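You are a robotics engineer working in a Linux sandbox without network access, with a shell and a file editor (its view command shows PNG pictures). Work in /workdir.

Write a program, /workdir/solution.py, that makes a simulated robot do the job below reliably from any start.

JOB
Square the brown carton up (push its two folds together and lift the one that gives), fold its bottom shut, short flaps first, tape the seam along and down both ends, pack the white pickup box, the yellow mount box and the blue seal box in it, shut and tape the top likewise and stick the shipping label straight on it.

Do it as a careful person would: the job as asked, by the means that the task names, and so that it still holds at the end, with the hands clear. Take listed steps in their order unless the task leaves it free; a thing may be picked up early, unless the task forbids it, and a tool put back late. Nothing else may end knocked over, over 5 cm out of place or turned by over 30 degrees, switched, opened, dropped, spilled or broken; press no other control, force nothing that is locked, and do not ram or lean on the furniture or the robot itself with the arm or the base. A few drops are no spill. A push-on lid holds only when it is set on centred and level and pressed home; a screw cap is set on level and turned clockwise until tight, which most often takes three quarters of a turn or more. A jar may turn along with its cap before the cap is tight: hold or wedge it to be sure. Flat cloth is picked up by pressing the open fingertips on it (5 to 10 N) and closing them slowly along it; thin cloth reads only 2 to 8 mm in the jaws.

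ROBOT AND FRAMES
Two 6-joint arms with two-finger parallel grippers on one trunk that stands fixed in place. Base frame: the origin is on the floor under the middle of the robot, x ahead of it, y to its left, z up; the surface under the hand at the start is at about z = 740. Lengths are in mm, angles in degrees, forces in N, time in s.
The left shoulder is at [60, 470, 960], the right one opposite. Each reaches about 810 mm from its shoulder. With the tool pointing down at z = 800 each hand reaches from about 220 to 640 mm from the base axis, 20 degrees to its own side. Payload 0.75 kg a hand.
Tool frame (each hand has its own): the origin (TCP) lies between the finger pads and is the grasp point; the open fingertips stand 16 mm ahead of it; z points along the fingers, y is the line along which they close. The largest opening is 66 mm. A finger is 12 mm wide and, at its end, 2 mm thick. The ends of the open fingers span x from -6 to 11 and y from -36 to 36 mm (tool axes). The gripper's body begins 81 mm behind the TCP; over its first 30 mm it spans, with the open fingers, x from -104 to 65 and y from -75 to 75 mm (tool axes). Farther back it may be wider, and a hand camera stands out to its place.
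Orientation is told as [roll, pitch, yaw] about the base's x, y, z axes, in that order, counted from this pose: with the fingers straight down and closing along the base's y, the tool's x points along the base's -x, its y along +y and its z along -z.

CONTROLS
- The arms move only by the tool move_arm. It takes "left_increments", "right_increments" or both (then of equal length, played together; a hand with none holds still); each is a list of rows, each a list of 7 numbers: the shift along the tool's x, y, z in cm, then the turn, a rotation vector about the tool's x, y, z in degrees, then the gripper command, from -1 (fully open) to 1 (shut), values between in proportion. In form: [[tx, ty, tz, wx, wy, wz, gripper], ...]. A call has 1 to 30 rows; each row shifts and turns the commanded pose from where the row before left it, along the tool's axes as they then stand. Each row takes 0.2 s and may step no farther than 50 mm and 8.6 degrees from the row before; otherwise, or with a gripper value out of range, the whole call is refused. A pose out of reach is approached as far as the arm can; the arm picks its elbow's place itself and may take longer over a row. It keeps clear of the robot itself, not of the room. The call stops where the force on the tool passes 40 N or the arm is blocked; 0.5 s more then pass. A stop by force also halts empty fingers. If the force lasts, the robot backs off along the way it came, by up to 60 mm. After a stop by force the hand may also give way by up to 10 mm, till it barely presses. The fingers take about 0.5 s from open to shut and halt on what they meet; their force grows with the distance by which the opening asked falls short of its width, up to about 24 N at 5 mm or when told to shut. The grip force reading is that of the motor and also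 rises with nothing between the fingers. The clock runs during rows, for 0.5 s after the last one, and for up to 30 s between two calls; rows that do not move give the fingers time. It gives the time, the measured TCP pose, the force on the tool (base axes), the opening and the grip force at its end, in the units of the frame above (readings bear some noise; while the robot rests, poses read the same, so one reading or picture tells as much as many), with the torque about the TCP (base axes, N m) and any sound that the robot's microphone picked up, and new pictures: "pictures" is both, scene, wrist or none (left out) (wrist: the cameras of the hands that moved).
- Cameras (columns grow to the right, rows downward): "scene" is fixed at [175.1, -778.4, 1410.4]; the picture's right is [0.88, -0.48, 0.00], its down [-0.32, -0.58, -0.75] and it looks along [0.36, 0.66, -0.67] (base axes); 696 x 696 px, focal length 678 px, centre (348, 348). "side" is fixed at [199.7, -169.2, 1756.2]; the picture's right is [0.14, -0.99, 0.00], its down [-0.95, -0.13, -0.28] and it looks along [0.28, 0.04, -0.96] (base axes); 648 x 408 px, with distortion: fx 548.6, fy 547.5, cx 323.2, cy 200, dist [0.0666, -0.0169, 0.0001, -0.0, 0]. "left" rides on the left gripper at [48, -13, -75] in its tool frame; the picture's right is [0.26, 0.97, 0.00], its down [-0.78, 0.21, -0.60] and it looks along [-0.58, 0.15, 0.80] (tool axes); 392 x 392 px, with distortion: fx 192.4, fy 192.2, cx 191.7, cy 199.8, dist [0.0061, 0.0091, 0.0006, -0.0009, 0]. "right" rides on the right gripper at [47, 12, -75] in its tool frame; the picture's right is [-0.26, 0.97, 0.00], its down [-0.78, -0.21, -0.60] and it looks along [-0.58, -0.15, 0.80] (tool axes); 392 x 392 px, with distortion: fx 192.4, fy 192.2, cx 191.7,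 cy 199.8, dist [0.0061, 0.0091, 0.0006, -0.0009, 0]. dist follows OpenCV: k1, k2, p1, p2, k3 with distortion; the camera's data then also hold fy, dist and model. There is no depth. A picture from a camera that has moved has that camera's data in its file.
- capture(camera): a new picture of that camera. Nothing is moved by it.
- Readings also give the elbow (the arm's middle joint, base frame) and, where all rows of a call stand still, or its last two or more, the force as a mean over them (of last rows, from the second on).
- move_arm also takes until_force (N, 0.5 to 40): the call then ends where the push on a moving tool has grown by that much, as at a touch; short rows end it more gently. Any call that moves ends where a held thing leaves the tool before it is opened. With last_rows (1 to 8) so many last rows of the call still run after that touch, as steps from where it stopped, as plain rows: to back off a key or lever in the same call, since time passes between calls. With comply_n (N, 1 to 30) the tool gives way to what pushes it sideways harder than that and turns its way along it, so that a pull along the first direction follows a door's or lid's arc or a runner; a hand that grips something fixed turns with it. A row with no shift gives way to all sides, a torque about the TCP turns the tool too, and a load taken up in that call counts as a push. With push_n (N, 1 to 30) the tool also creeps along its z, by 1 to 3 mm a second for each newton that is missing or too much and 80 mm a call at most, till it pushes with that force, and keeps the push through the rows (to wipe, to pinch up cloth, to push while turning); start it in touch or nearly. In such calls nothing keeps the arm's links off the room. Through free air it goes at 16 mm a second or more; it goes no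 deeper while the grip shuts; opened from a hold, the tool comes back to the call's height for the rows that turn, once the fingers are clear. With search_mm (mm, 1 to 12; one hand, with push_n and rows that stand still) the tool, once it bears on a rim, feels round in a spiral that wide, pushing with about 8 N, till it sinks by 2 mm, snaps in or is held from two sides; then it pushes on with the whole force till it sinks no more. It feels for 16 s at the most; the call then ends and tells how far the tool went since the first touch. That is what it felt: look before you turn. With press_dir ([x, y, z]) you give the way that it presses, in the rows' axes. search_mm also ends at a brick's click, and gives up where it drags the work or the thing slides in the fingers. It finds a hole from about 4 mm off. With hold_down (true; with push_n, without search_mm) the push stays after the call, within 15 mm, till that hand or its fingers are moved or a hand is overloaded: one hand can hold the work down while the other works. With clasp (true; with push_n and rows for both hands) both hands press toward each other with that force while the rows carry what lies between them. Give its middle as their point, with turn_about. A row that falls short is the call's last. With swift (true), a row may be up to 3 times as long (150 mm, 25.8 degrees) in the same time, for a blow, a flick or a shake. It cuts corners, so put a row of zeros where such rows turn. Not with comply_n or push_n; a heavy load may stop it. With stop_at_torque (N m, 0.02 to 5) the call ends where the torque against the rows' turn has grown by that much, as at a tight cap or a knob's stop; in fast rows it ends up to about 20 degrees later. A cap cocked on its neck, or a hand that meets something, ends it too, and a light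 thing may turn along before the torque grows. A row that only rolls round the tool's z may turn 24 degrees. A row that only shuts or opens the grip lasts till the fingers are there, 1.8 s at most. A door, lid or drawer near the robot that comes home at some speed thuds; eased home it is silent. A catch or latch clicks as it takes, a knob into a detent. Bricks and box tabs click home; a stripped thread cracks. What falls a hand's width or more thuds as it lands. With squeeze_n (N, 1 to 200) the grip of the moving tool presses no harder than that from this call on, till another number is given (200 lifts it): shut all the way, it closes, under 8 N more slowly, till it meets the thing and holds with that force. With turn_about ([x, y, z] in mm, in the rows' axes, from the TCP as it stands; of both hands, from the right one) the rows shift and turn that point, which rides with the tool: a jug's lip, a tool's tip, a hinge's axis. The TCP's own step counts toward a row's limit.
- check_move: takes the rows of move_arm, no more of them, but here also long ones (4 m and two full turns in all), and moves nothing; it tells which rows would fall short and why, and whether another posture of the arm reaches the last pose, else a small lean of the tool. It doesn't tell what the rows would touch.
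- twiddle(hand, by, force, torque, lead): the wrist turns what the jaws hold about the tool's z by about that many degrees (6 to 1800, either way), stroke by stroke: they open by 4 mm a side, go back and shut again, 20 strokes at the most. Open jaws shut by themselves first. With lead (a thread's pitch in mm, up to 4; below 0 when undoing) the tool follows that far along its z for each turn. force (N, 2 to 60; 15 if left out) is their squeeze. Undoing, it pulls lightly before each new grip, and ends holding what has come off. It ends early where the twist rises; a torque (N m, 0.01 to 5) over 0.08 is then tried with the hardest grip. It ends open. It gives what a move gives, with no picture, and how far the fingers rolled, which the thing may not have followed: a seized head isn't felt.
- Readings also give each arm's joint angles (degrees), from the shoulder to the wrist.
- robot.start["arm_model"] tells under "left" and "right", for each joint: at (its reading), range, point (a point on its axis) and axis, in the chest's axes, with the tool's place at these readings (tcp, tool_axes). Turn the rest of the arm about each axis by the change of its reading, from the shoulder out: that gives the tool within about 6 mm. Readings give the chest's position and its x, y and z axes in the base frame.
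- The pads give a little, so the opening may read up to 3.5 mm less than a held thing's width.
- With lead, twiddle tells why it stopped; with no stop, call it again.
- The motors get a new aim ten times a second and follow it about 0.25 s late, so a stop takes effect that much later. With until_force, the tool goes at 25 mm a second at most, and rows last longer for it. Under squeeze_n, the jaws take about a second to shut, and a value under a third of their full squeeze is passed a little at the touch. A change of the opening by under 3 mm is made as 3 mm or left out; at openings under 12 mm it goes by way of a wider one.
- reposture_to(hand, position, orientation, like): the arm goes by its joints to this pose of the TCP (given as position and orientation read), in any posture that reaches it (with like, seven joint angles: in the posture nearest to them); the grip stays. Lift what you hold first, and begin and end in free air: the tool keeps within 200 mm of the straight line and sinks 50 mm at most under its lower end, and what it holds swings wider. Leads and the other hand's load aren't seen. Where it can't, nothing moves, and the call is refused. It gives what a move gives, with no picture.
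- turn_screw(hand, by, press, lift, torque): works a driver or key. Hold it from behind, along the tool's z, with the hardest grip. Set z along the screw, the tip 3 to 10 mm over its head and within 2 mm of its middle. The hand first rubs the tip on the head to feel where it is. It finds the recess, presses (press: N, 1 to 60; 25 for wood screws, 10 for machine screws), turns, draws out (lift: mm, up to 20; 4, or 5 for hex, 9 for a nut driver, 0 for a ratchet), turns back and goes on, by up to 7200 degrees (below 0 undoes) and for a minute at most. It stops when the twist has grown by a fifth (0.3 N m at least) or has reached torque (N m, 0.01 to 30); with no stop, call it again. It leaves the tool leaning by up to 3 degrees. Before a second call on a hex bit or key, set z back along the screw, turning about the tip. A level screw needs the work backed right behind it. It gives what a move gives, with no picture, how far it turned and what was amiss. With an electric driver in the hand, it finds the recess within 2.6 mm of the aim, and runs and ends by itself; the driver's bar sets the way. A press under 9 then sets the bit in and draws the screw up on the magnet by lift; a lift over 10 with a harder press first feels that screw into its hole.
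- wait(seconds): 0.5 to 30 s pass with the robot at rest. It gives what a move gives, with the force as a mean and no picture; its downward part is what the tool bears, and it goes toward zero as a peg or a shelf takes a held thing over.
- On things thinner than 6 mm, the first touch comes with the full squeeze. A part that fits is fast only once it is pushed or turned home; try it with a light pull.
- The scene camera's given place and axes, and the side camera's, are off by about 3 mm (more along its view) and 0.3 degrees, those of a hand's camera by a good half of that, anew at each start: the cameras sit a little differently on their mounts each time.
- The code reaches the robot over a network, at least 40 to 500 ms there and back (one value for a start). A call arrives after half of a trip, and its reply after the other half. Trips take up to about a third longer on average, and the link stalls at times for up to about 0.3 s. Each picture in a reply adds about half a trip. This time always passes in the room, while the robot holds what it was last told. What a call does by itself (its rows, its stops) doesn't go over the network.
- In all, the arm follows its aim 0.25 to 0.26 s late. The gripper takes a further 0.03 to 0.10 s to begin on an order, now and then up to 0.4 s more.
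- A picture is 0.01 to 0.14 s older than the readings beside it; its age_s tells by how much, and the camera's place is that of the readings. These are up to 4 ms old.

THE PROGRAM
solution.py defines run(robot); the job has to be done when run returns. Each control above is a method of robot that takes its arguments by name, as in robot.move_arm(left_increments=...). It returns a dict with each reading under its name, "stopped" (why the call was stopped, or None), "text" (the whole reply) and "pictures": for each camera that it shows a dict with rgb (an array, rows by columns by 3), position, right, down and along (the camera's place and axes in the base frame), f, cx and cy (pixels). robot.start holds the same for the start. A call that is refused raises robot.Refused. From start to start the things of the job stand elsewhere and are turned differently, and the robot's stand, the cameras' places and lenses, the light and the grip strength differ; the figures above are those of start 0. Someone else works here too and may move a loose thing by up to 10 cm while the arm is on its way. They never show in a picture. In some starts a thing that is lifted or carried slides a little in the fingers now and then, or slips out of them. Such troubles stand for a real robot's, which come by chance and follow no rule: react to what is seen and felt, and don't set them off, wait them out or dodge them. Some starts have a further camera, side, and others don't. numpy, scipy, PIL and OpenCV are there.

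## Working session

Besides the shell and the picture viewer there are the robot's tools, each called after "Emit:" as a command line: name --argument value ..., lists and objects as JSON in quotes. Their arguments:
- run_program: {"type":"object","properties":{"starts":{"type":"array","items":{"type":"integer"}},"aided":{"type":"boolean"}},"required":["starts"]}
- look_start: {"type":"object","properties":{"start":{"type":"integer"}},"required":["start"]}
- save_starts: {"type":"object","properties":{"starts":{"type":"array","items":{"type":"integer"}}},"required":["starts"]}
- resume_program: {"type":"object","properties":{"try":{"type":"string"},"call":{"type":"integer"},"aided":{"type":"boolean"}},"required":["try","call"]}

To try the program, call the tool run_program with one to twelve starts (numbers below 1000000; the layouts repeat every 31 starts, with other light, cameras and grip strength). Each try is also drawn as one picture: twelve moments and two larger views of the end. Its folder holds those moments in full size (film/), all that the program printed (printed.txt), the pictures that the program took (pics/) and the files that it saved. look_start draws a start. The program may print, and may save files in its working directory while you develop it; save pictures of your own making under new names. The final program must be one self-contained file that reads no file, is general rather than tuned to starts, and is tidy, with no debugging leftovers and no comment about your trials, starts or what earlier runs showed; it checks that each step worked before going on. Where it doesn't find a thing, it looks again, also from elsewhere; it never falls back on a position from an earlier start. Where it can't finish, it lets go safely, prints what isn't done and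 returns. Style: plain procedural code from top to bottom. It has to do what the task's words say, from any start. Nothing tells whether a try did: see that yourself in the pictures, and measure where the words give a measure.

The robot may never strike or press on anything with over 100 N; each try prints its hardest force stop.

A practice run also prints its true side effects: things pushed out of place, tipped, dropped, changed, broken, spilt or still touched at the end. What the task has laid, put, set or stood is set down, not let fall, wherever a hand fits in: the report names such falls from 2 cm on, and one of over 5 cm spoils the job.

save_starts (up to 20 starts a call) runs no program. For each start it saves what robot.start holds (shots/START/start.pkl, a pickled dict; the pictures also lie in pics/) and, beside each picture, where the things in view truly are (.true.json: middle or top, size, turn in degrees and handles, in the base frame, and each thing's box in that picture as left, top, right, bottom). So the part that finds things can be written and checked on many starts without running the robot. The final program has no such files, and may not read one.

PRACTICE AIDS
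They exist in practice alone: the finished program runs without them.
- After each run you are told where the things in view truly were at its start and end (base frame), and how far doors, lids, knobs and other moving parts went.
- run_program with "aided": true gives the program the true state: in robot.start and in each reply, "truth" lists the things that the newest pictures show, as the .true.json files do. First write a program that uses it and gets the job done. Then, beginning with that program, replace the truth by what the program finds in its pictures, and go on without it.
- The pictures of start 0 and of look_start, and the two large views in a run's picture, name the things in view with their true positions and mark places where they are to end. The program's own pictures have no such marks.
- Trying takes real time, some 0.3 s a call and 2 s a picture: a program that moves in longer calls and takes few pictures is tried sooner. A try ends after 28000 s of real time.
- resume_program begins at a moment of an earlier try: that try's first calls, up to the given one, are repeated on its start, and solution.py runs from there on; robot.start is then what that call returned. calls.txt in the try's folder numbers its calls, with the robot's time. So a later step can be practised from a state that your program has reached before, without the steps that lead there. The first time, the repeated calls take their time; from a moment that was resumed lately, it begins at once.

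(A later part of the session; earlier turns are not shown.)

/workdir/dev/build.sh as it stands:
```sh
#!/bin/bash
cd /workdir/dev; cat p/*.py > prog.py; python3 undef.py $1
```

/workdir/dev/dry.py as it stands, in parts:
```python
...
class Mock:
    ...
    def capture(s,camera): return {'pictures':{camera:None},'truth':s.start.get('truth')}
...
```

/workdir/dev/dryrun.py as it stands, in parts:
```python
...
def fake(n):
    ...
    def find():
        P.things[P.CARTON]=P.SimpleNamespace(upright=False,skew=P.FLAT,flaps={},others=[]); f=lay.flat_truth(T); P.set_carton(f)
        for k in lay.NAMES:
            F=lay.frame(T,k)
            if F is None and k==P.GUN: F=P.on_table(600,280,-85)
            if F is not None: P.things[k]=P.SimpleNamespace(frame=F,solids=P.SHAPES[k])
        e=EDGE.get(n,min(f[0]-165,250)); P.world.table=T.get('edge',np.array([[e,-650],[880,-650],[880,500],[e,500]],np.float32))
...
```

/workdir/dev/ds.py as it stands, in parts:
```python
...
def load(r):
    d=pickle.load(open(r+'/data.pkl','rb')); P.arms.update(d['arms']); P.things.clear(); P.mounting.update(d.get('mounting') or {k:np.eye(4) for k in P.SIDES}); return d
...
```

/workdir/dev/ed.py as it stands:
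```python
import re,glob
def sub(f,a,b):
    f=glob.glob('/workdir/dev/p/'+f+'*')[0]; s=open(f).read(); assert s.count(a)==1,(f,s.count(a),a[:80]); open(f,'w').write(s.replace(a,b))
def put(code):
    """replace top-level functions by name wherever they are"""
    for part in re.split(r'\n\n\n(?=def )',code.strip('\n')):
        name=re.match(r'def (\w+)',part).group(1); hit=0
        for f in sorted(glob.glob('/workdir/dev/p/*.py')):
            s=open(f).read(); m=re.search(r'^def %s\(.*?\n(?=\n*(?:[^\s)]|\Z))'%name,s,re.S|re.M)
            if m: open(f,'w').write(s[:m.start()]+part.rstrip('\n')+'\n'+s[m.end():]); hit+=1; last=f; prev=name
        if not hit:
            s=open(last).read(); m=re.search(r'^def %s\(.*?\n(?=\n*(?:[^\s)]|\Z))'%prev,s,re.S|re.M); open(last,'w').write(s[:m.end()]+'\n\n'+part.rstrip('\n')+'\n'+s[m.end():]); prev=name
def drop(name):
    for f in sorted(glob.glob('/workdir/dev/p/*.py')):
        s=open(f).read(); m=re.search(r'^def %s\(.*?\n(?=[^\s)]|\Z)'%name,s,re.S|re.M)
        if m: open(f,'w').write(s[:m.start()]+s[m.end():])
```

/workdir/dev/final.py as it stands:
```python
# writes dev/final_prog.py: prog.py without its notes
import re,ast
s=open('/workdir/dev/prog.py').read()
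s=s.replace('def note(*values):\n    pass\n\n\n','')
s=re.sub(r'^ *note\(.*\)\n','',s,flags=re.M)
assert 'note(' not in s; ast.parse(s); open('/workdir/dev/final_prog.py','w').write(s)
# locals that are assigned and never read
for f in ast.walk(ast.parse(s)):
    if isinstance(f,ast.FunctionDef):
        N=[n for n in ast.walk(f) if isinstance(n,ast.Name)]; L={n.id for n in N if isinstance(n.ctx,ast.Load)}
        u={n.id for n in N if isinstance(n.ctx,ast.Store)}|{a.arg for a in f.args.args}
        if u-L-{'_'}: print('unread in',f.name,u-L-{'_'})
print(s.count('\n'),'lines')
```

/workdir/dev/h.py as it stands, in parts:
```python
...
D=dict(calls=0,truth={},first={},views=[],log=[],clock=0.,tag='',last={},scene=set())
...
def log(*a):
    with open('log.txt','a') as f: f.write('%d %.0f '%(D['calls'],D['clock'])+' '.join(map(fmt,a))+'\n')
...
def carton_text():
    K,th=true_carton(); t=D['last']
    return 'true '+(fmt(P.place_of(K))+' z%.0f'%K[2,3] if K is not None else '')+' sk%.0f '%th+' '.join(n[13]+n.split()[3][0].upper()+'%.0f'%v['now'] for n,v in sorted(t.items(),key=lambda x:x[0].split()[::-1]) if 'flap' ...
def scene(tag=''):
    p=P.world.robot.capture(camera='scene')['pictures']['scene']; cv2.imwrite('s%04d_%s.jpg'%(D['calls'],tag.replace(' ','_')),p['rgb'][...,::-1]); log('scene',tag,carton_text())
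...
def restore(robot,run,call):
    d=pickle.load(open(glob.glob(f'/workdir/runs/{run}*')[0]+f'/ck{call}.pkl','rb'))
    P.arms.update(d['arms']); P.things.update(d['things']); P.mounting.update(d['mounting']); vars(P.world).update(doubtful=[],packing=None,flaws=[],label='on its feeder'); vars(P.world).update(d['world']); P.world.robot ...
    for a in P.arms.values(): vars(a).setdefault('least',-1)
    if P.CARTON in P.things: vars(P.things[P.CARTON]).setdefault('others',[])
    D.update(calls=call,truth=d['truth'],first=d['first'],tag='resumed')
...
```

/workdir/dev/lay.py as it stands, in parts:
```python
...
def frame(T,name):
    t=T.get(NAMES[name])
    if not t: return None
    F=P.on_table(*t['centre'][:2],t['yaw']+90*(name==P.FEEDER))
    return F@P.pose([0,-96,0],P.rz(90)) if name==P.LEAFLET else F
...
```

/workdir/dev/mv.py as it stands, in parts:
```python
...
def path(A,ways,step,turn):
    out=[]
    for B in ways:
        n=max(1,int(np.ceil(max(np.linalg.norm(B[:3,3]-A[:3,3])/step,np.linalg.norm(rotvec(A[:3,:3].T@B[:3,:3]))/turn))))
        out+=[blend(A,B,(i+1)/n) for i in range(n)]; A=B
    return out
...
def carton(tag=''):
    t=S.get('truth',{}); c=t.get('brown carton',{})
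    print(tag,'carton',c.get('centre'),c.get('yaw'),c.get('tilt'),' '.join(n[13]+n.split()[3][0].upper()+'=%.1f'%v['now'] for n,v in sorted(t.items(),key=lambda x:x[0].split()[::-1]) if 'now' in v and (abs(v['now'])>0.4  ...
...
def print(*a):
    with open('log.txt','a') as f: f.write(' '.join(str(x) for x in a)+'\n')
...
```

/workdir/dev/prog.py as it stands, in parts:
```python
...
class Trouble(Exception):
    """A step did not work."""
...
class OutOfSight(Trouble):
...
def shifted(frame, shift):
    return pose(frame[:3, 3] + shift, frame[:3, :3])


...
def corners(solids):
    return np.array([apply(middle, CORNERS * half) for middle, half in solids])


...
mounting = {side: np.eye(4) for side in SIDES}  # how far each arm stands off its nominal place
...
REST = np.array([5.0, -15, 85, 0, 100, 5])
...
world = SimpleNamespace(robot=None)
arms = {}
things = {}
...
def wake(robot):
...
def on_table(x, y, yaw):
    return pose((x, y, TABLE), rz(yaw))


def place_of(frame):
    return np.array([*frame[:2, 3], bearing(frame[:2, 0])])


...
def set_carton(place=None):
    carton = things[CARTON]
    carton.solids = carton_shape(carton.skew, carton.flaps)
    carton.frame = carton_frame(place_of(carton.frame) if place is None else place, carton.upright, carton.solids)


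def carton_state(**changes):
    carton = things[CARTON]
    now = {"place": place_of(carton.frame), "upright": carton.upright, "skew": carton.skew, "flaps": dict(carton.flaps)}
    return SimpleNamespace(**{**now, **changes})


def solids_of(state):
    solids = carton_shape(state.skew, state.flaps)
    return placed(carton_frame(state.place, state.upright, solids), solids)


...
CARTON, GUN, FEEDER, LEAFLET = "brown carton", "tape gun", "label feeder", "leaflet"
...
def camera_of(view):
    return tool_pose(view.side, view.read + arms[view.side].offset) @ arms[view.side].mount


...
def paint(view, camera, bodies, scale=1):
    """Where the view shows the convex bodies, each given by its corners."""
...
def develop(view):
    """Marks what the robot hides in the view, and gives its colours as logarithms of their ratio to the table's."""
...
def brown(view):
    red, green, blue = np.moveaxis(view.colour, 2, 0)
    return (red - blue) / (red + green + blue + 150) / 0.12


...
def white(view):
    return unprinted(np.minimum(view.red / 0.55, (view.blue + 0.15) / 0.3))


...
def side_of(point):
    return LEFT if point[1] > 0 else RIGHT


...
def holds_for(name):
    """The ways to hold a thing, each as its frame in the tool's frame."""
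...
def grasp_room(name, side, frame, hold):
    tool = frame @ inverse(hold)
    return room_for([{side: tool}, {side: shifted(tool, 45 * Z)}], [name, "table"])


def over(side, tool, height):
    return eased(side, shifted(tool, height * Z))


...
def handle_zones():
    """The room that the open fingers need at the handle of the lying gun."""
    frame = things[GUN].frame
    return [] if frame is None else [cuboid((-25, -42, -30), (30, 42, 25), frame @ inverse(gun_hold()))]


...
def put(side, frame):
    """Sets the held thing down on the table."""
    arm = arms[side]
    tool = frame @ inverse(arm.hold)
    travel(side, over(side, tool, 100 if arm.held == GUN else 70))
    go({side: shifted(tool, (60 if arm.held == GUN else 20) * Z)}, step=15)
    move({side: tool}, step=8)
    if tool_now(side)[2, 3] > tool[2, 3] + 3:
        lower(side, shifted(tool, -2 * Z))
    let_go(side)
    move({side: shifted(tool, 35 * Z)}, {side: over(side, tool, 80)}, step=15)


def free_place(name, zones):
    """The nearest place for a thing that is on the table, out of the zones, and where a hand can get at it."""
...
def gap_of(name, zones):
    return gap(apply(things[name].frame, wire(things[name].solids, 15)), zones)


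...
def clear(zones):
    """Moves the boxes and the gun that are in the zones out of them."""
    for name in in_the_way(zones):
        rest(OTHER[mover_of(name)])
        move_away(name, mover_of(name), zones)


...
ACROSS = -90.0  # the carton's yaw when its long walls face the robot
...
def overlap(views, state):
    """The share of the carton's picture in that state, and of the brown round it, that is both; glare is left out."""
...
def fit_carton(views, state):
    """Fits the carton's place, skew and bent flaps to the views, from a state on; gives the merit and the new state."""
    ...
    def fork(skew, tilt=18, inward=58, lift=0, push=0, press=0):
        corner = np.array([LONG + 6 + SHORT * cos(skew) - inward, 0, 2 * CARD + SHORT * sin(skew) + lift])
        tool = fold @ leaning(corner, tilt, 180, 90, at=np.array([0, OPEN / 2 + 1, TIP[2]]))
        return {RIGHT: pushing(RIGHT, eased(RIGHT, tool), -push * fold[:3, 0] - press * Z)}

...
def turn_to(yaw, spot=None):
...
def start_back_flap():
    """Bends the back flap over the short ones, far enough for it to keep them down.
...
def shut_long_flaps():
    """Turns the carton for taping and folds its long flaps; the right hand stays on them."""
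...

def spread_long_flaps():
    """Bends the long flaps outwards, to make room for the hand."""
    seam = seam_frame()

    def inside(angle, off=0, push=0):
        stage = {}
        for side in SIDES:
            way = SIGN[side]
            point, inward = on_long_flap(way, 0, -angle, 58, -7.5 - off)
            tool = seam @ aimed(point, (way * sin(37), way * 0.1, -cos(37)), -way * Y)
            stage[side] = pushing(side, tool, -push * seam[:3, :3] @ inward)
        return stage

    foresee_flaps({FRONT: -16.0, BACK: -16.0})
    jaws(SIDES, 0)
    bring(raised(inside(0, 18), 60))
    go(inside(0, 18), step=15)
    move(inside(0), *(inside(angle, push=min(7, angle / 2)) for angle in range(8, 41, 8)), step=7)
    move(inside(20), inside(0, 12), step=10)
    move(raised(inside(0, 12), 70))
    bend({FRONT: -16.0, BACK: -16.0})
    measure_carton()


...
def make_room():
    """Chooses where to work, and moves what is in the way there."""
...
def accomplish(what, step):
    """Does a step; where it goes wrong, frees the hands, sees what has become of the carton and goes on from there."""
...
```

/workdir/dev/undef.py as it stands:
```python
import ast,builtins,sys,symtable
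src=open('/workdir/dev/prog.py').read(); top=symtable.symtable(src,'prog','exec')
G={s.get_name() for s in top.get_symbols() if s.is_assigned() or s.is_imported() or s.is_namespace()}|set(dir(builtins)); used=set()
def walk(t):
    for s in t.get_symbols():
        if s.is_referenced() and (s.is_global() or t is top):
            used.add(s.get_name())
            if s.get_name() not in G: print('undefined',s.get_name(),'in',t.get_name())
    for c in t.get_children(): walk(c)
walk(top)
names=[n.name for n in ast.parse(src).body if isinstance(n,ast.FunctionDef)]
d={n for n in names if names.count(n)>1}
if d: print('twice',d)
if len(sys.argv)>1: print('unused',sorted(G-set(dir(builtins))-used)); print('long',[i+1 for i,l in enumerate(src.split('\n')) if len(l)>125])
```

```bash
cd /workdir; cat > dev/t_room.py <<'E'
# t_room.py [n] : make_room with teleports on real checkpoints (n random shakes of each)
import sys; sys.path.insert(0,'/workdir/dev')
from h import *
P.note=lambda *a:None; P.rest=lambda *a:None
for n in 'make_room move_away'.split(): pass
import importlib; importlib.reload(P); P.rest=lambda *a:None
def tele(name,side,zones):
    f=P.free_place(name,zones)
    if f is None: raise P.Trouble('no place '+name)
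    P.things[name].frame=P.shifted(f,rng.normal(0,3,3)*(1,1,0)); moved.append(name[0])
P.move_away=tele; rng=np.random.default_rng(int(os.environ.get('SEED',0))); seen=set()
for d in sorted(glob.glob('/workdir/runs/09[048]_*')+glob.glob('/workdir/runs/08[68]_*'))[::-1]:
    lay_=int(d.split('start')[1])%31
    if lay_ in seen or (len(sys.argv)>2 and str(lay_) not in sys.argv[2:]): continue
    calls=[int(l.split()[0]) for l in open(d+'/log.txt') if '>> make_room' in l]
    if not calls: continue
    seen.add(lay_); out=[]
    for k in range(int(sys.argv[1])):
        c=pickle.load(open(f'{d}/ck{calls[0]}.pkl','rb')); P.arms.update(c['arms']); P.things.update(c['things']); P.mounting.update(c['mounting']); vars(P.world).update(doubtful=[]); vars(P.world).update(c['world'])
        for a in P.arms.values(): a.read=a.sent=P.REST.copy()
        if k:
            for n in (P.GUN,*P.BOXES): P.things[n].frame=P.on_table(*P.place_of(P.things[n].frame)+rng.normal(0,1,3)*(6,6,3))
            P.world.table=P.world.table+rng.normal(0,5,2).astype(np.float32)
        moved=[]
        try:
            P.make_room()
            g=min(P.gap_of(n,P.handle_zones()) for n in P.BOXES)
            r=min(max(P.grasp_room(n,P.side_of(P.things[n].frame[:2,3]),P.things[n].frame,h) for h in P.holds_for(n)) for n in P.BOXES)
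            out.append('%s h%.0f r%.0f'%(''.join(moved),g,r))
        except P.Trouble as e: out.append('FAIL '+str(e))
    print(lay_,' | '.join(out),flush=True)
E
nproc; (time python3 dev/t_room.py 10 30) 2>&1 | tail -5 & (python3 dev/t_room.py 2 $(seq 0 14) > /tmp/r1.txt; cat /tmp/r1.txt) ; wait
```

```text
2
30 tyb h26 r32 | tyb h18 r23 | tyb h20 r22 | tyb h0 r13 | tyb h1 r22 | tyb h6 r21 | tyb h20 r33 | tyb h10 r35 | tyb h3 r28 | tyb h5 r19

real	0m46.374s
user	0m43.189s
sys	0m0.076s
13 tyb h24 r-1 | tyb h32 r12
5 twyb h28 r21 | twyb h42 r-2
1 ty h54 r23 | ty h47 r16
14 tyb h42 r22 | tyb h40 r21
8 wb h55 r53 | wb h51 r47
7 tb h42 r10 | tb h48 r1
6 yb h19 r39 | yb h20 r32
2 tyb h87 r8 | twyb h77 r20
9 twb h80 r33 | twb h50 r39
4 tb h34 r8 | tb h50 r9
3 tyb h43 r4 | tyb h35 r6
12 tb h46 r36 | tb h52 r33
11 wyb h28 r31 | wyb h76 r46
```

```bash
cd /workdir; (python3 dev/t_room.py 4 $(seq 15 22) 0 10 > /tmp/r2.txt &  python3 dev/t_room.py 4 $(seq 23 29) > /tmp/r1.txt; wait); cat /tmp/r1.txt /tmp/r2.txt; cat > /tmp/t5.py <<'E'
import sys; sys.path.insert(0,'/workdir/dev')
import os; os.environ['OMP_NUM_THREADS']=os.environ['OPENBLAS_NUM_THREADS']='1'
import pickle,glob,numpy as np,cv2,prog as P
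# merit of the accepted state, old and new overlap
def old(views,state):
    both=either=0
    for view in views:
        shape=P.paint(view,P.camera_of(view),P.corners(P.solids_of(state)))
        seen=(cv2.dilate(shape,np.ones((41,41),np.uint8))>0)&(view.hidden==0)
        if P.world.label=='laid': seen&=P.white(view)<0.7
        card,shape=P.brown(view)[seen]>0.3,shape[seen]>0
        both,either=both+(card&shape).sum(),either+(card|shape).sum()
    return both/max(either,3000)
for run in sys.argv[1:]:
    d=pickle.load(open(f'/workdir/runs/{run}/data.pkl','rb')); P.arms.update(d['arms']); P.mounting.update(d['mounting']); P.things.update(d['things']); vars(P.world).update(d['world']); P.world.label='x'
    V=[v for v in d['views'] if v.carton is not None]; out=[]
    for a,b,c in zip(V,V[1:],V[2:]):
        if a.side!=b.side and b.call-a.call<8 and a.carton.frame is not None and np.allclose(a.carton.frame,b.carton.frame) and not np.allclose(b.carton.frame,c.carton.frame) and a.tag in('swing','put','shut_and_tape',''):
            P.things[P.CARTON]=a.carton; views=[P.develop(a),P.develop(b)]; m,s=P.fit_carton(views,P.carton_state())
            far=P.moved(s,np.array([40,-40,0]))
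            out.append('%.2f/%.2f(%.2f/%.2f)'%(old(views,s),P.overlap(views,s),old(views,far),P.overlap(views,far)))
    print(run,*out)
E
python3 /tmp/t5.py 090_start13 090_start22 098_start233 098_start54 090_start17
```

```text
23 tw h72 r57 | tw h84 r59 | tw h69 r64 | tw h46 r47
29 wyb h74 r16 | wyb h79 r11 | wyb h70 r21 | wyb h78 r15
27 tb h68 r18 | tb h82 r27 | twb h36 r14 | tb h63 r34
28 twyb h92 r14 | tyb h34 r8 | twyb h100 r13 | tyb h34 r9
26 tyb h60 r14 | tyb h58 r13 | tyb h35 r22 | tyb h56 r17
25 tyb h17 r39 | tyb h28 r6 | tyb h24 r23 | tyb h20 r29
22 tyb h54 r25 | tyb h58 r9 | tyb h25 r29 | tyb h43 r25
20 t h209 r3 | t h223 r-0 | tb h153 r4 | t h207 r3
16 tyb h47 r41 | tyb h60 r45 | tyb h44 r48 | tyb h51 r54
21 ty h134 r6 | ty h172 r6 | ty h132 r4 | ty h128 r12
17 tyb h44 r19 | tyb h41 r21 | tyb h38 r26 | tyb h54 r14
19 tyb h22 r18 | tyb h34 r24 | tyb h27 r24 | tyb h37 r20
18 tyb h28 r0 | tyb h30 r-1 | tyb h40 r3 | tyb h97 r2
15 tb h40 r-6 | tb h43 r-9 | tb h59 r-10 | tb h43 r-3
090_start13 0.98/0.98(0.74/0.74) 0.99/0.99(0.78/0.78) 0.99/0.99(0.68/0.68) 0.96/0.96(0.78/0.80) 0.95/0.95(0.68/0.68) 0.93/0.94(0.62/0.63) 0.91/0.92(0.66/0.67) 0.93/0.95(0.65/0.67) 0.90/0.91(0.60/0.61) 0.92/0.92(0.57/0.57) 0.91/0.93(0.59/0.60) 0.76/0.91(0.45/0.52)
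090_start22 0.99/0.99(0.70/0.70) 0.99/0.99(0.71/0.71) 0.99/0.99(0.67/0.67) 0.97/0.97(0.74/0.75) 0.93/0.93(0.72/0.73) 0.93/0.93(0.62/0.63) 0.88/0.93(0.65/0.68) 0.91/0.93(0.65/0.68) 0.94/0.94(0.65/0.66) 0.91/0.92(0.57/0.57) 0.88/0.92(0.56/0.58) 0.76/0.94(0.46/0.54)
098_start233 0.99/0.99(0.72/0.72) 0.99/0.99(0.71/0.71) 0.99/0.99(0.72/0.72) 0.99/0.99(0.71/0.71) 0.99/0.99(0.71/0.71) 0.99/0.99(0.70/0.70) 0.99/0.99(0.68/0.68) 0.97/0.97(0.76/0.76) 0.95/0.95(0.70/0.70) 0.93/0.94(0.58/0.58) 0.90/0.92(0.68/0.69) 0.92/0.93(0.66/0.68) 0.91/0.91(0.62/0.62) 0.95/0.95(0.57/0.57) 0.92/0.94(0.59/0.59)
098_start54 0.98/0.98(0.69/0.69) 0.99/0.99(0.68/0.68) 0.97/0.97(0.77/0.77) 0.93/0.93(0.71/0.72) 0.94/0.94(0.63/0.63) 0.93/0.93(0.65/0.66) 0.93/0.93(0.66/0.67) 0.94/0.94(0.63/0.63) 0.93/0.93(0.59/0.59) 0.92/0.92(0.61/0.61)
090_start17 0.99/0.99(0.76/0.76) 0.99/0.99(0.76/0.76) 0.99/0.99(0.77/0.77) 0.98/0.98(0.68/0.68) 0.96/0.96(0.75/0.77) 0.93/0.93(0.71/0.72) 0.89/0.92(0.58/0.61) 0.93/0.93(0.66/0.67) 0.92/0.93(0.64/0.65) 0.92/0.92(0.64/0.64) 0.92/0.93(0.63/0.65)
```

```bash
cd /workdir/dev
cat > t_shove.py <<'E'
# t_shove.py layout : mock run; at each measurement a fork displaces the carton and must finish this step and the next
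from dryrun import *
n=int(sys.argv[1]); fake(n); r=Mock(n); P.wake(r); P.note=lambda *a:None; said=[]
def say(t):
    tb=sys.exc_info()[2]; said.append(t[t.find(':')+2:][:60]+str([x.name for x in traceback.extract_tb(tb) if 'prog' in x.filename][1:][-5:]))
P.say=say; S=dict(child=None,k=0,step=0); _mc=P.measure_carton
SH=[(40,-80,-10),(-30,-60,10),(50,60,8),(-30,70,-12),(75,0,0),(24,-17,-5),(-24,17,5)]
def mc(*a,**k):
    _mc(*a,**k)
    if S['child'] is None:
        S['k']+=1; fn=traceback.extract_stack()[-2].name
        if P.things[P.CARTON].skew<15: return
        for sh in SH:
            pid=os.fork()
            if pid==0:
                S['child']=(S['k'],fn,sh,S['step']); P.set_carton(P.place_of(P.things[P.CARTON].frame)+sh); said.clear(); return
            os.waitpid(pid,0)
P.measure_carton=mc
for i,(what,step) in enumerate(P.STEPS):
    S['step']=i; ok=P.accomplish(what,step)
    if S['child'] and (not ok or i>S['child'][3] or i==len(P.STEPS)-1):
        if said: print(n,*S['child'][:3],'ok' if ok else 'FAIL '+what,said[0],said[-1] if len(said)>1 and said[-1]!=said[0] else '',flush=True)
        os._exit(0)
print(n,'done',S['k'],said)
E
(timeout 1500 python3 t_shove.py 26 > /tmp/s1.txt 2>&1 &  timeout 1500 python3 t_shove.py 30 > /tmp/s2.txt 2>&1; wait); cut -c1-260 /tmp/s1.txt /tmp/s2.txt
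```

```text
Still running in the background as job /tmp/bash_jobs.1000/8ed477cf842e (pid 9118).
```

```bash
cut -c1-250 /tmp/s1.txt /tmp/s2.txt
```

```text
26 12 spread_long_flaps (50, 60, 8) FAIL pack the boxes the right hand cannot reach [417.  35. 815.].['pack_boxes', 'pack', 'go', 'move', 'orders_for'] the right hand has no {'label ': 0}.['free_hands', 'put']
26 done 18 []
Traceback (most recent call last):
  File "/workdir/dev/t_shove.py", line 20, in <module>
    S['step']=i; ok=P.accomplish(what,step)
                    ~~~~~~~~~~~~^^^^^^^^^^^
  File "/workdir/dev/prog.py", line 2380, in accomplish
    step()
    ~~~~^^
  File "/workdir/dev/prog.py", line 2171, in pack_boxes
    if world.packing == name and lies_inside(name):
                                 ~~~~~~~~~~~^^^^^^
  File "/workdir/dev/prog.py", line 2160, in lies_inside
    pixels = project(view, camera_of(view), spots)[0]
                           ~~~~~~~~~^^^^^^
  File "/workdir/dev/prog.py", line 712, in camera_of
    return tool_pose(view.side, view.read + arms[view.side].offset) @ arms[view.side].mount
                     ^^^^^^^^^
AttributeError: 'NoneType' object has no attribute 'side'
30 done 18 []
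```

```bash
cd /workdir/dev; cat > /tmp/e.py <<'E'
from ed import *
sub('8_','''                    spread_long_flaps()
''','''                    spread_long_flaps()
                    turn_to(ACROSS)
''')
sub('4_','''over(side, tool, 100 if arm.held == GUN else 70))''','''over(side, tool, 100))''')
E
PYTHONPATH=. python3 /tmp/e.py; ./build.sh x; cat > ../solution.py <<'E'
import sys; sys.path.insert(0,'/workdir/dev')
from h import *
class Replay:
    def __init__(s,r,upto):
        s.r=r; s.Refused=r.Refused; s.n=307; s.upto=upto
        s.L={x[0]:x[3] for x in pickle.load(open('/workdir/runs/094_start132/data.pkl','rb'))['log']}
    def __getattr__(s,n):
        def f(**k):
            s.n+=1
            if s.n<=s.upto: return s.L[s.n]
            out=getattr(s.r,n)(**k)
            if n=='move_arm' and s.n<334: log('call',s.n,len(next(iter(k.values()))),out['left_position'],out['right_position']); s.look()
            return out
        return f
    def look(s):
        p=s.r.capture(camera='scene')['pictures']['scene']; cv2.imwrite('s%04d.jpg'%s.n,p['rgb'][...,::-1]); t=dict(D['last'])
        for c in ('left','right'): p=s.r.capture(camera=c)['pictures'][c]; cv2.imwrite('%s%04d.jpg'%(c[0],s.n),p['rgb'][...,::-1]); t.update(D['last']); log(c,carton_text())
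@guard
def run(robot):
    restore(robot,'094_start132',307); r=P.world.robot=Replay(robot,321); r.look()
    P.start_back_flap()
    P.world.robot=robot
    P.shut_long_flaps(); scene('end')
E
```

```text
unused ['box_look', 'run', 'standing']
long []
```

Emit:
resume_program --try "094_start132" --call 321 --aided true

```text
start 132: the program ran to its end; ended at 698 s after 64 calls; force stops 0; side effects: pack carton back bottom is still touched; pack carton front bottom is still touched; picture: runs/101_start132/film.png
truly, at the start (base frame, mm): brown carton middle [443.0, 37.0, 742.0], turned -80.0 degrees; white pickup box middle [434.0, -318.0, 757.0], turned -114.0 degrees; brown carton inside top [399.0, 29.0, 818.0], turned -80.0 degrees; yellow mount box middle [485.0, 354.0, 760.0], turned -49.0 degrees; blue seal box middle [413.0, 200.0, 755.0], turned -87.0 degrees; shipping label middle [607.0, -313.0, 815.0], turned -113.0 degrees; brown carton back bottom flap middle [381.0, -126.0, 751.0], turned to 0.0 degrees (shut 90.0, open 0.0); brown carton back wall middle [468.0, -111.0, 751.0], turned to 178.0 degrees (shut 90.0, open 0.0); brown carton front bottom flap middle [356.0, 22.0, 742.0], turned to 0.0 degrees (shut 90.0, open 0.0); brown carton left bottom flap middle [354.0, 57.0, 748.0], turned to 0.0 degrees (shut 90.0, open 0.0); brown carton back top flap middle [556.0, -96.0, 751.0], turned to 0.0 degrees (shut 90.0, open 0.0); brown carton left wall middle [437.0, 72.0, 748.0], turned to 2.0 degrees (shut 90.0, open 0.0); brown carton front top flap middle [531.0, 52.0, 742.0], turned to 0.0 degrees (shut 90.0, open 0.0); brown carton left top flap middle [521.0, 86.0, 748.0], turned to 0.0 degrees (shut 90.0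, open 0.0); label feeder middle [631.0, -323.0, 777.0], turned -113.0 degrees
truly, at the end (base frame, mm): brown carton middle [355.0, 91.0, 865.0], turned -134.0 degrees; white pickup box middle [432.0, -501.0, 757.0], turned -114.0 degrees; brown carton inside top [410.0, 38.0, 910.0], turned -134.0 degrees; yellow mount box middle [485.0, 354.0, 760.0], turned -49.0 degrees; blue seal box middle [393.0, 421.0, 755.0], turned -42.0 degrees; shipping label middle [607.0, -313.0, 815.0], turned -113.0 degrees; brown carton left bottom flap middle [457.0, 90.0, 912.0], turned to 90.0 degrees (shut 90.0, open 0.0); brown carton back bottom flap middle [433.0, 7.0, 917.0], turned to 90.3 degrees (shut 90.0, open 0.0); brown carton front bottom flap middle [382.0, 65.0, 916.0], turned to 90.3 degrees (shut 90.0, open 0.0); brown carton left wall middle [485.0, 117.0, 866.0], turned to 87.4 degrees (shut 90.0, open 0.0); brown carton back wall middle [461.0, -20.0, 866.0], turned to 92.6 degrees (shut 90.0, open 0.0); brown carton left top flap middle [486.0, 116.0, 781.0], turned to -0.0 degrees (shut 90.0, open 0.0); brown carton back top flap middle [462.0, -21.0, 778.0], turned to -0.6 degrees (shut 90.0, open 0.0); brown carton front top flap middle [361.0, 85.0, 777.0], turned to 11.8 degrees (shut 90.0, open 0.0); brown carton right top flap middle [331.0, -46.0, 781.0], turned to 0.0 degrees (shut 90.0, open 0.0); red tape gun middle [654.0, 330.0, 769.0], turned -72.0 degrees
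truly, parts that move: brown carton back bottom flap turns from 90 (shut) to 0 (open) degrees: 0 at the start, 0 to 90.3 on the way, 90.3 at the end; brown carton back wall turns from 90 (shut) to 0 (open) degrees: 178 at the start, 45 to 178 on the way, 92.6 at the end; brown carton front bottom flap turns from 90 (shut) to 0 (open) degrees: 0 at the start, -4.3 to 90.3 on the way, 90.3 at the end; brown carton left bottom flap turns from 90 (shut) to 0 (open) degrees: 0 at the start, 0 to 101.6 on the way, 90 at the end; brown carton back top flap turns from 90 (shut) to 0 (open) degrees: 0 at the start, -3.6 to 3.1 on the way, -0.6 at the end; brown carton left wall turns from 90 (shut) to 0 (open) degrees: 2 at the start, 2 to 135 on the way, 87.4 at the end; brown carton front top flap turns from 90 (shut) to 0 (open) degrees: 0 at the start, -1.1 to 12.9 on the way, 11.8 at the end; brown carton left top flap turns from 90 (shut) to 0 (open) degrees: 0 at the start, 0 to 0 on the way, -0 at the end
```

```bash
cd /workdir; cut -c1-170 runs/101_start132/log.txt | head -70
```

```text
309 611 left true [407 26 -90] z866 sk88 bB69 lB91 rB95 bT-4
310 611 right true [407 26 -90] z866 sk88 bB69 lB91 rB95 bT-4
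310 611 >> start_back_flap
310 611 rolled [62 -31 20] [-61 -31 20]
311 613 call 322 1 [438 104 937] [434 -49 936]
313 613 left true [407 27 -90] z866 sk88 bB60 lB95 rB96 bT-2
314 613 right true [407 27 -90] z866 sk88 bB60 lB95 rB96 bT-2
315 615 call 323 1 [445 99 952] [445 -46 950]
317 615 left true [410 28 -90] z866 sk88 bB38 lB87 rB88
318 615 right true [410 28 -90] z866 sk88 bB38 lB87 rB88
319 618 call 324 9 [448 156 993] [446 -101 991]
321 618 left true [410 28 -91] z866 sk88 bB36 lB82 rB88
322 618 right true [410 28 -91] z866 sk88 bB36 lB82 rB88
323 625 call 325 30 [292 192 1068] [445 -102 991]
325 625 left true [411 28 -91] z866 sk88 bB36 lB82 rB88
326 625 right true [411 28 -91] z866 sk88 bB36 lB82 rB88
327 627 call 326 1 [288 192 1071] [445 -102 991]
329 627 left true [411 28 -91] z866 sk88 bB36 lB82 rB88
330 627 right true [411 28 -91] z866 sk88 bB36 lB82 rB88
333 632 call 329 15 [356 444 1175] [445 -102 992]
335 632 left true [411 28 -91] z866 sk88 bB36 lB82 rB88
336 632 right true [411 28 -91] z866 sk88 bB36 lB82 rB88
338 637 call 331 14 [356 444 1175] [290 -142 1066]
340 637 left true [411 28 -91] z866 sk88 bB36 lB82 rB88
341 637 right true [411 28 -91] z866 sk88 bB36 lB82 rB88
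345 643 brown carton [408 27 -90 89 36] 1.10 true [411 28 -91] z866 sk88 bB36 lB82 rB88
345 643 >> shut_long_flaps
358 671 back flap down [55 -42 4] [54 -35 9]
368 691 long flaps [-15 24 6] [54 -40 5]
370 698 held [54 -1 -0]
371 698 scene end true [408 36 -134] z866 sk87 bB90 fB90 lB90 rB90 fT12
371 698 end, real 186 s, cpu 4
```

```bash
cd /workdir; ls dev/p; wc -l dev/p/*.py; cat solution.py | head -60
```

```text
0_geometry.py
1_0motion.py
1a_shapes.py
2_vision.py
3_survey.py
4_handling.py
5_erect.py
6_flaps.py
7_tape.py
8_pack.py
9_run.py
   252 dev/p/0_geometry.py
   353 dev/p/1_0motion.py
    94 dev/p/1a_shapes.py
   225 dev/p/2_vision.py
   251 dev/p/3_survey.py
   205 dev/p/4_handling.py
   288 dev/p/5_erect.py
   224 dev/p/6_flaps.py
   171 dev/p/7_tape.py
   222 dev/p/8_pack.py
   114 dev/p/9_run.py
  2399 total
import sys; sys.path.insert(0,'/workdir/dev')
from h import *
class Replay:
    def __init__(s,r,upto):
        s.r=r; s.Refused=r.Refused; s.n=307; s.upto=upto
        s.L={x[0]:x[3] for x in pickle.load(open('/workdir/runs/094_start132/data.pkl','rb'))['log']}
    def __getattr__(s,n):
        def f(**k):
            s.n+=1
            if s.n<=s.upto: return s.L[s.n]
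            out=getattr(s.r,n)(**k)
            if n=='move_arm' and s.n<334: log('call',s.n,len(next(iter(k.values()))),out['left_position'],out['right_position']); s.look()
            return out
        return f
    def look(s):
        p=s.r.capture(camera='scene')['pictures']['scene']; cv2.imwrite('s%04d.jpg'%s.n,p['rgb'][...,::-1]); t=dict(D['last'])
        for c in ('left','right'): p=s.r.capture(camera=c)['pictures'][c]; cv2.imwrite('%s%04d.jpg'%(c[0],s.n),p['rgb'][...,::-1]); t.update(D['last']); log(c,carton_text())
@guard
def run(robot):
    restore(robot,'094_start132',307); r=P.world.robot=Replay(robot,321); r.look()
    P.start_back_flap()
    P.world.robot=robot
    P.shut_long_flaps(); scene('end')
```

```bash
cd /workdir
cd dev; ./build.sh x; python3 final.py; wc -l final_prog.py; cp ../bak/final_099.py ../solution.py; time ./dall 2>&1 | tail -30
```

```text
unused ['box_look', 'run', 'standing']
long []
2372 lines
2372 final_prog.py
ok: 0 1 4 5 7 8 9 10 11 12 15 16 20 21 22 23 24 25 26 28 30
real	6m10.406s
user	11m46.264s
sys	0m0.588s
```

```bash
cd /workdir/dev; diff ../bak/final_099.py final_prog.py
```

```text
1227a1228,1233
> def handle_zones():
>     """The room that the open fingers need at the handle of the lying gun."""
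>     frame = things[GUN].frame
>     return [] if frame is None else [cuboid((-25, -42, -30), (30, 42, 25), frame @ inverse(gun_hold()))]
> 
> 
1229,1230c1235,1236
<     """Moves any box that lies so close to the gun's handle that a finger would come down on it."""
<     zones = [cuboid((-25, -42, -30), (30, 42, 25), things[GUN].frame @ inverse(gun_hold()))]
---
>     """Moves any box that a finger would come down on at the gun's handle, and tells how wide the fingers may open."""
>     opening = OPEN
1232c1238
<         if things[name].frame is not None and gap_of(name, zones) < 30:
---
>         if things[name].frame is not None and gap_of(name, handle_zones()) < 30:
1234,1235c1240,1245
<             if gap_of(name, zones) < 0:
<                 move_away(name, side, zones + work_zones())
---
>             if gap_of(name, handle_zones()) < 0:
>                 if free_place(name, work_zones()) is None:
>                     opening = 40
>                 else:
>                     move_away(name, side, work_zones())
>     return opening
1245,1246c1255
<         if name == GUN:
<             clear_handle(side)
---
>         opening = clear_handle(side) if name == GUN else OPEN
1262a1272,1273
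>             if opening < OPEN:
>                 jaws([side], opening)
1308c1319
<     travel(side, over(side, tool, 100 if arm.held == GUN else 70))
---
>     travel(side, over(side, tool, 100))
1319c1330,1331
<     thing, side, solids = things[name], mover_of(name), obstacles([name, "table"]) + zones
---
>     thing, side, solids = things[name], mover_of(name), obstacles([name, "table"])
>     zones = zones if name == GUN else zones + handle_zones()
1328c1340,1341
<         if (gap(apply(frame, outline_of_thing), solids) > room
---
>         points = apply(frame, outline_of_thing)
>         if (gap(points, solids) > room and gap(points, zones) > room - 10
1377c1390
<     """The share of the carton's picture in that state, and of the brown round it, that is both."""
---
>     """The share of the carton's picture in that state, and of the brown round it, that is both; glare is left out."""
1381a1395
>         seen &= view.colour.min(2) < 220
1801a1816,1817
>     elif norm(carton.frame[:2, 3] - world.spot) > 35:
>         turn_to(ACROSS)
2138a2155
>                     turn_to(ACROSS)
```

```bash
cd /workdir; cp dev/final_prog.py bak/final_102.py; rm -rf bak/p_102; cp -r dev/p bak/p_102; cat dev/full.py; cp dev/full.py solution.py
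```

```text
import sys; sys.path.insert(0,'/workdir/dev')
from h import *
@guard
def run(robot):
    D['scene']={P.CARTON,'held','packed','peeled','laid','tape'}
    P.wake(robot); steps(0); scene('end')
```

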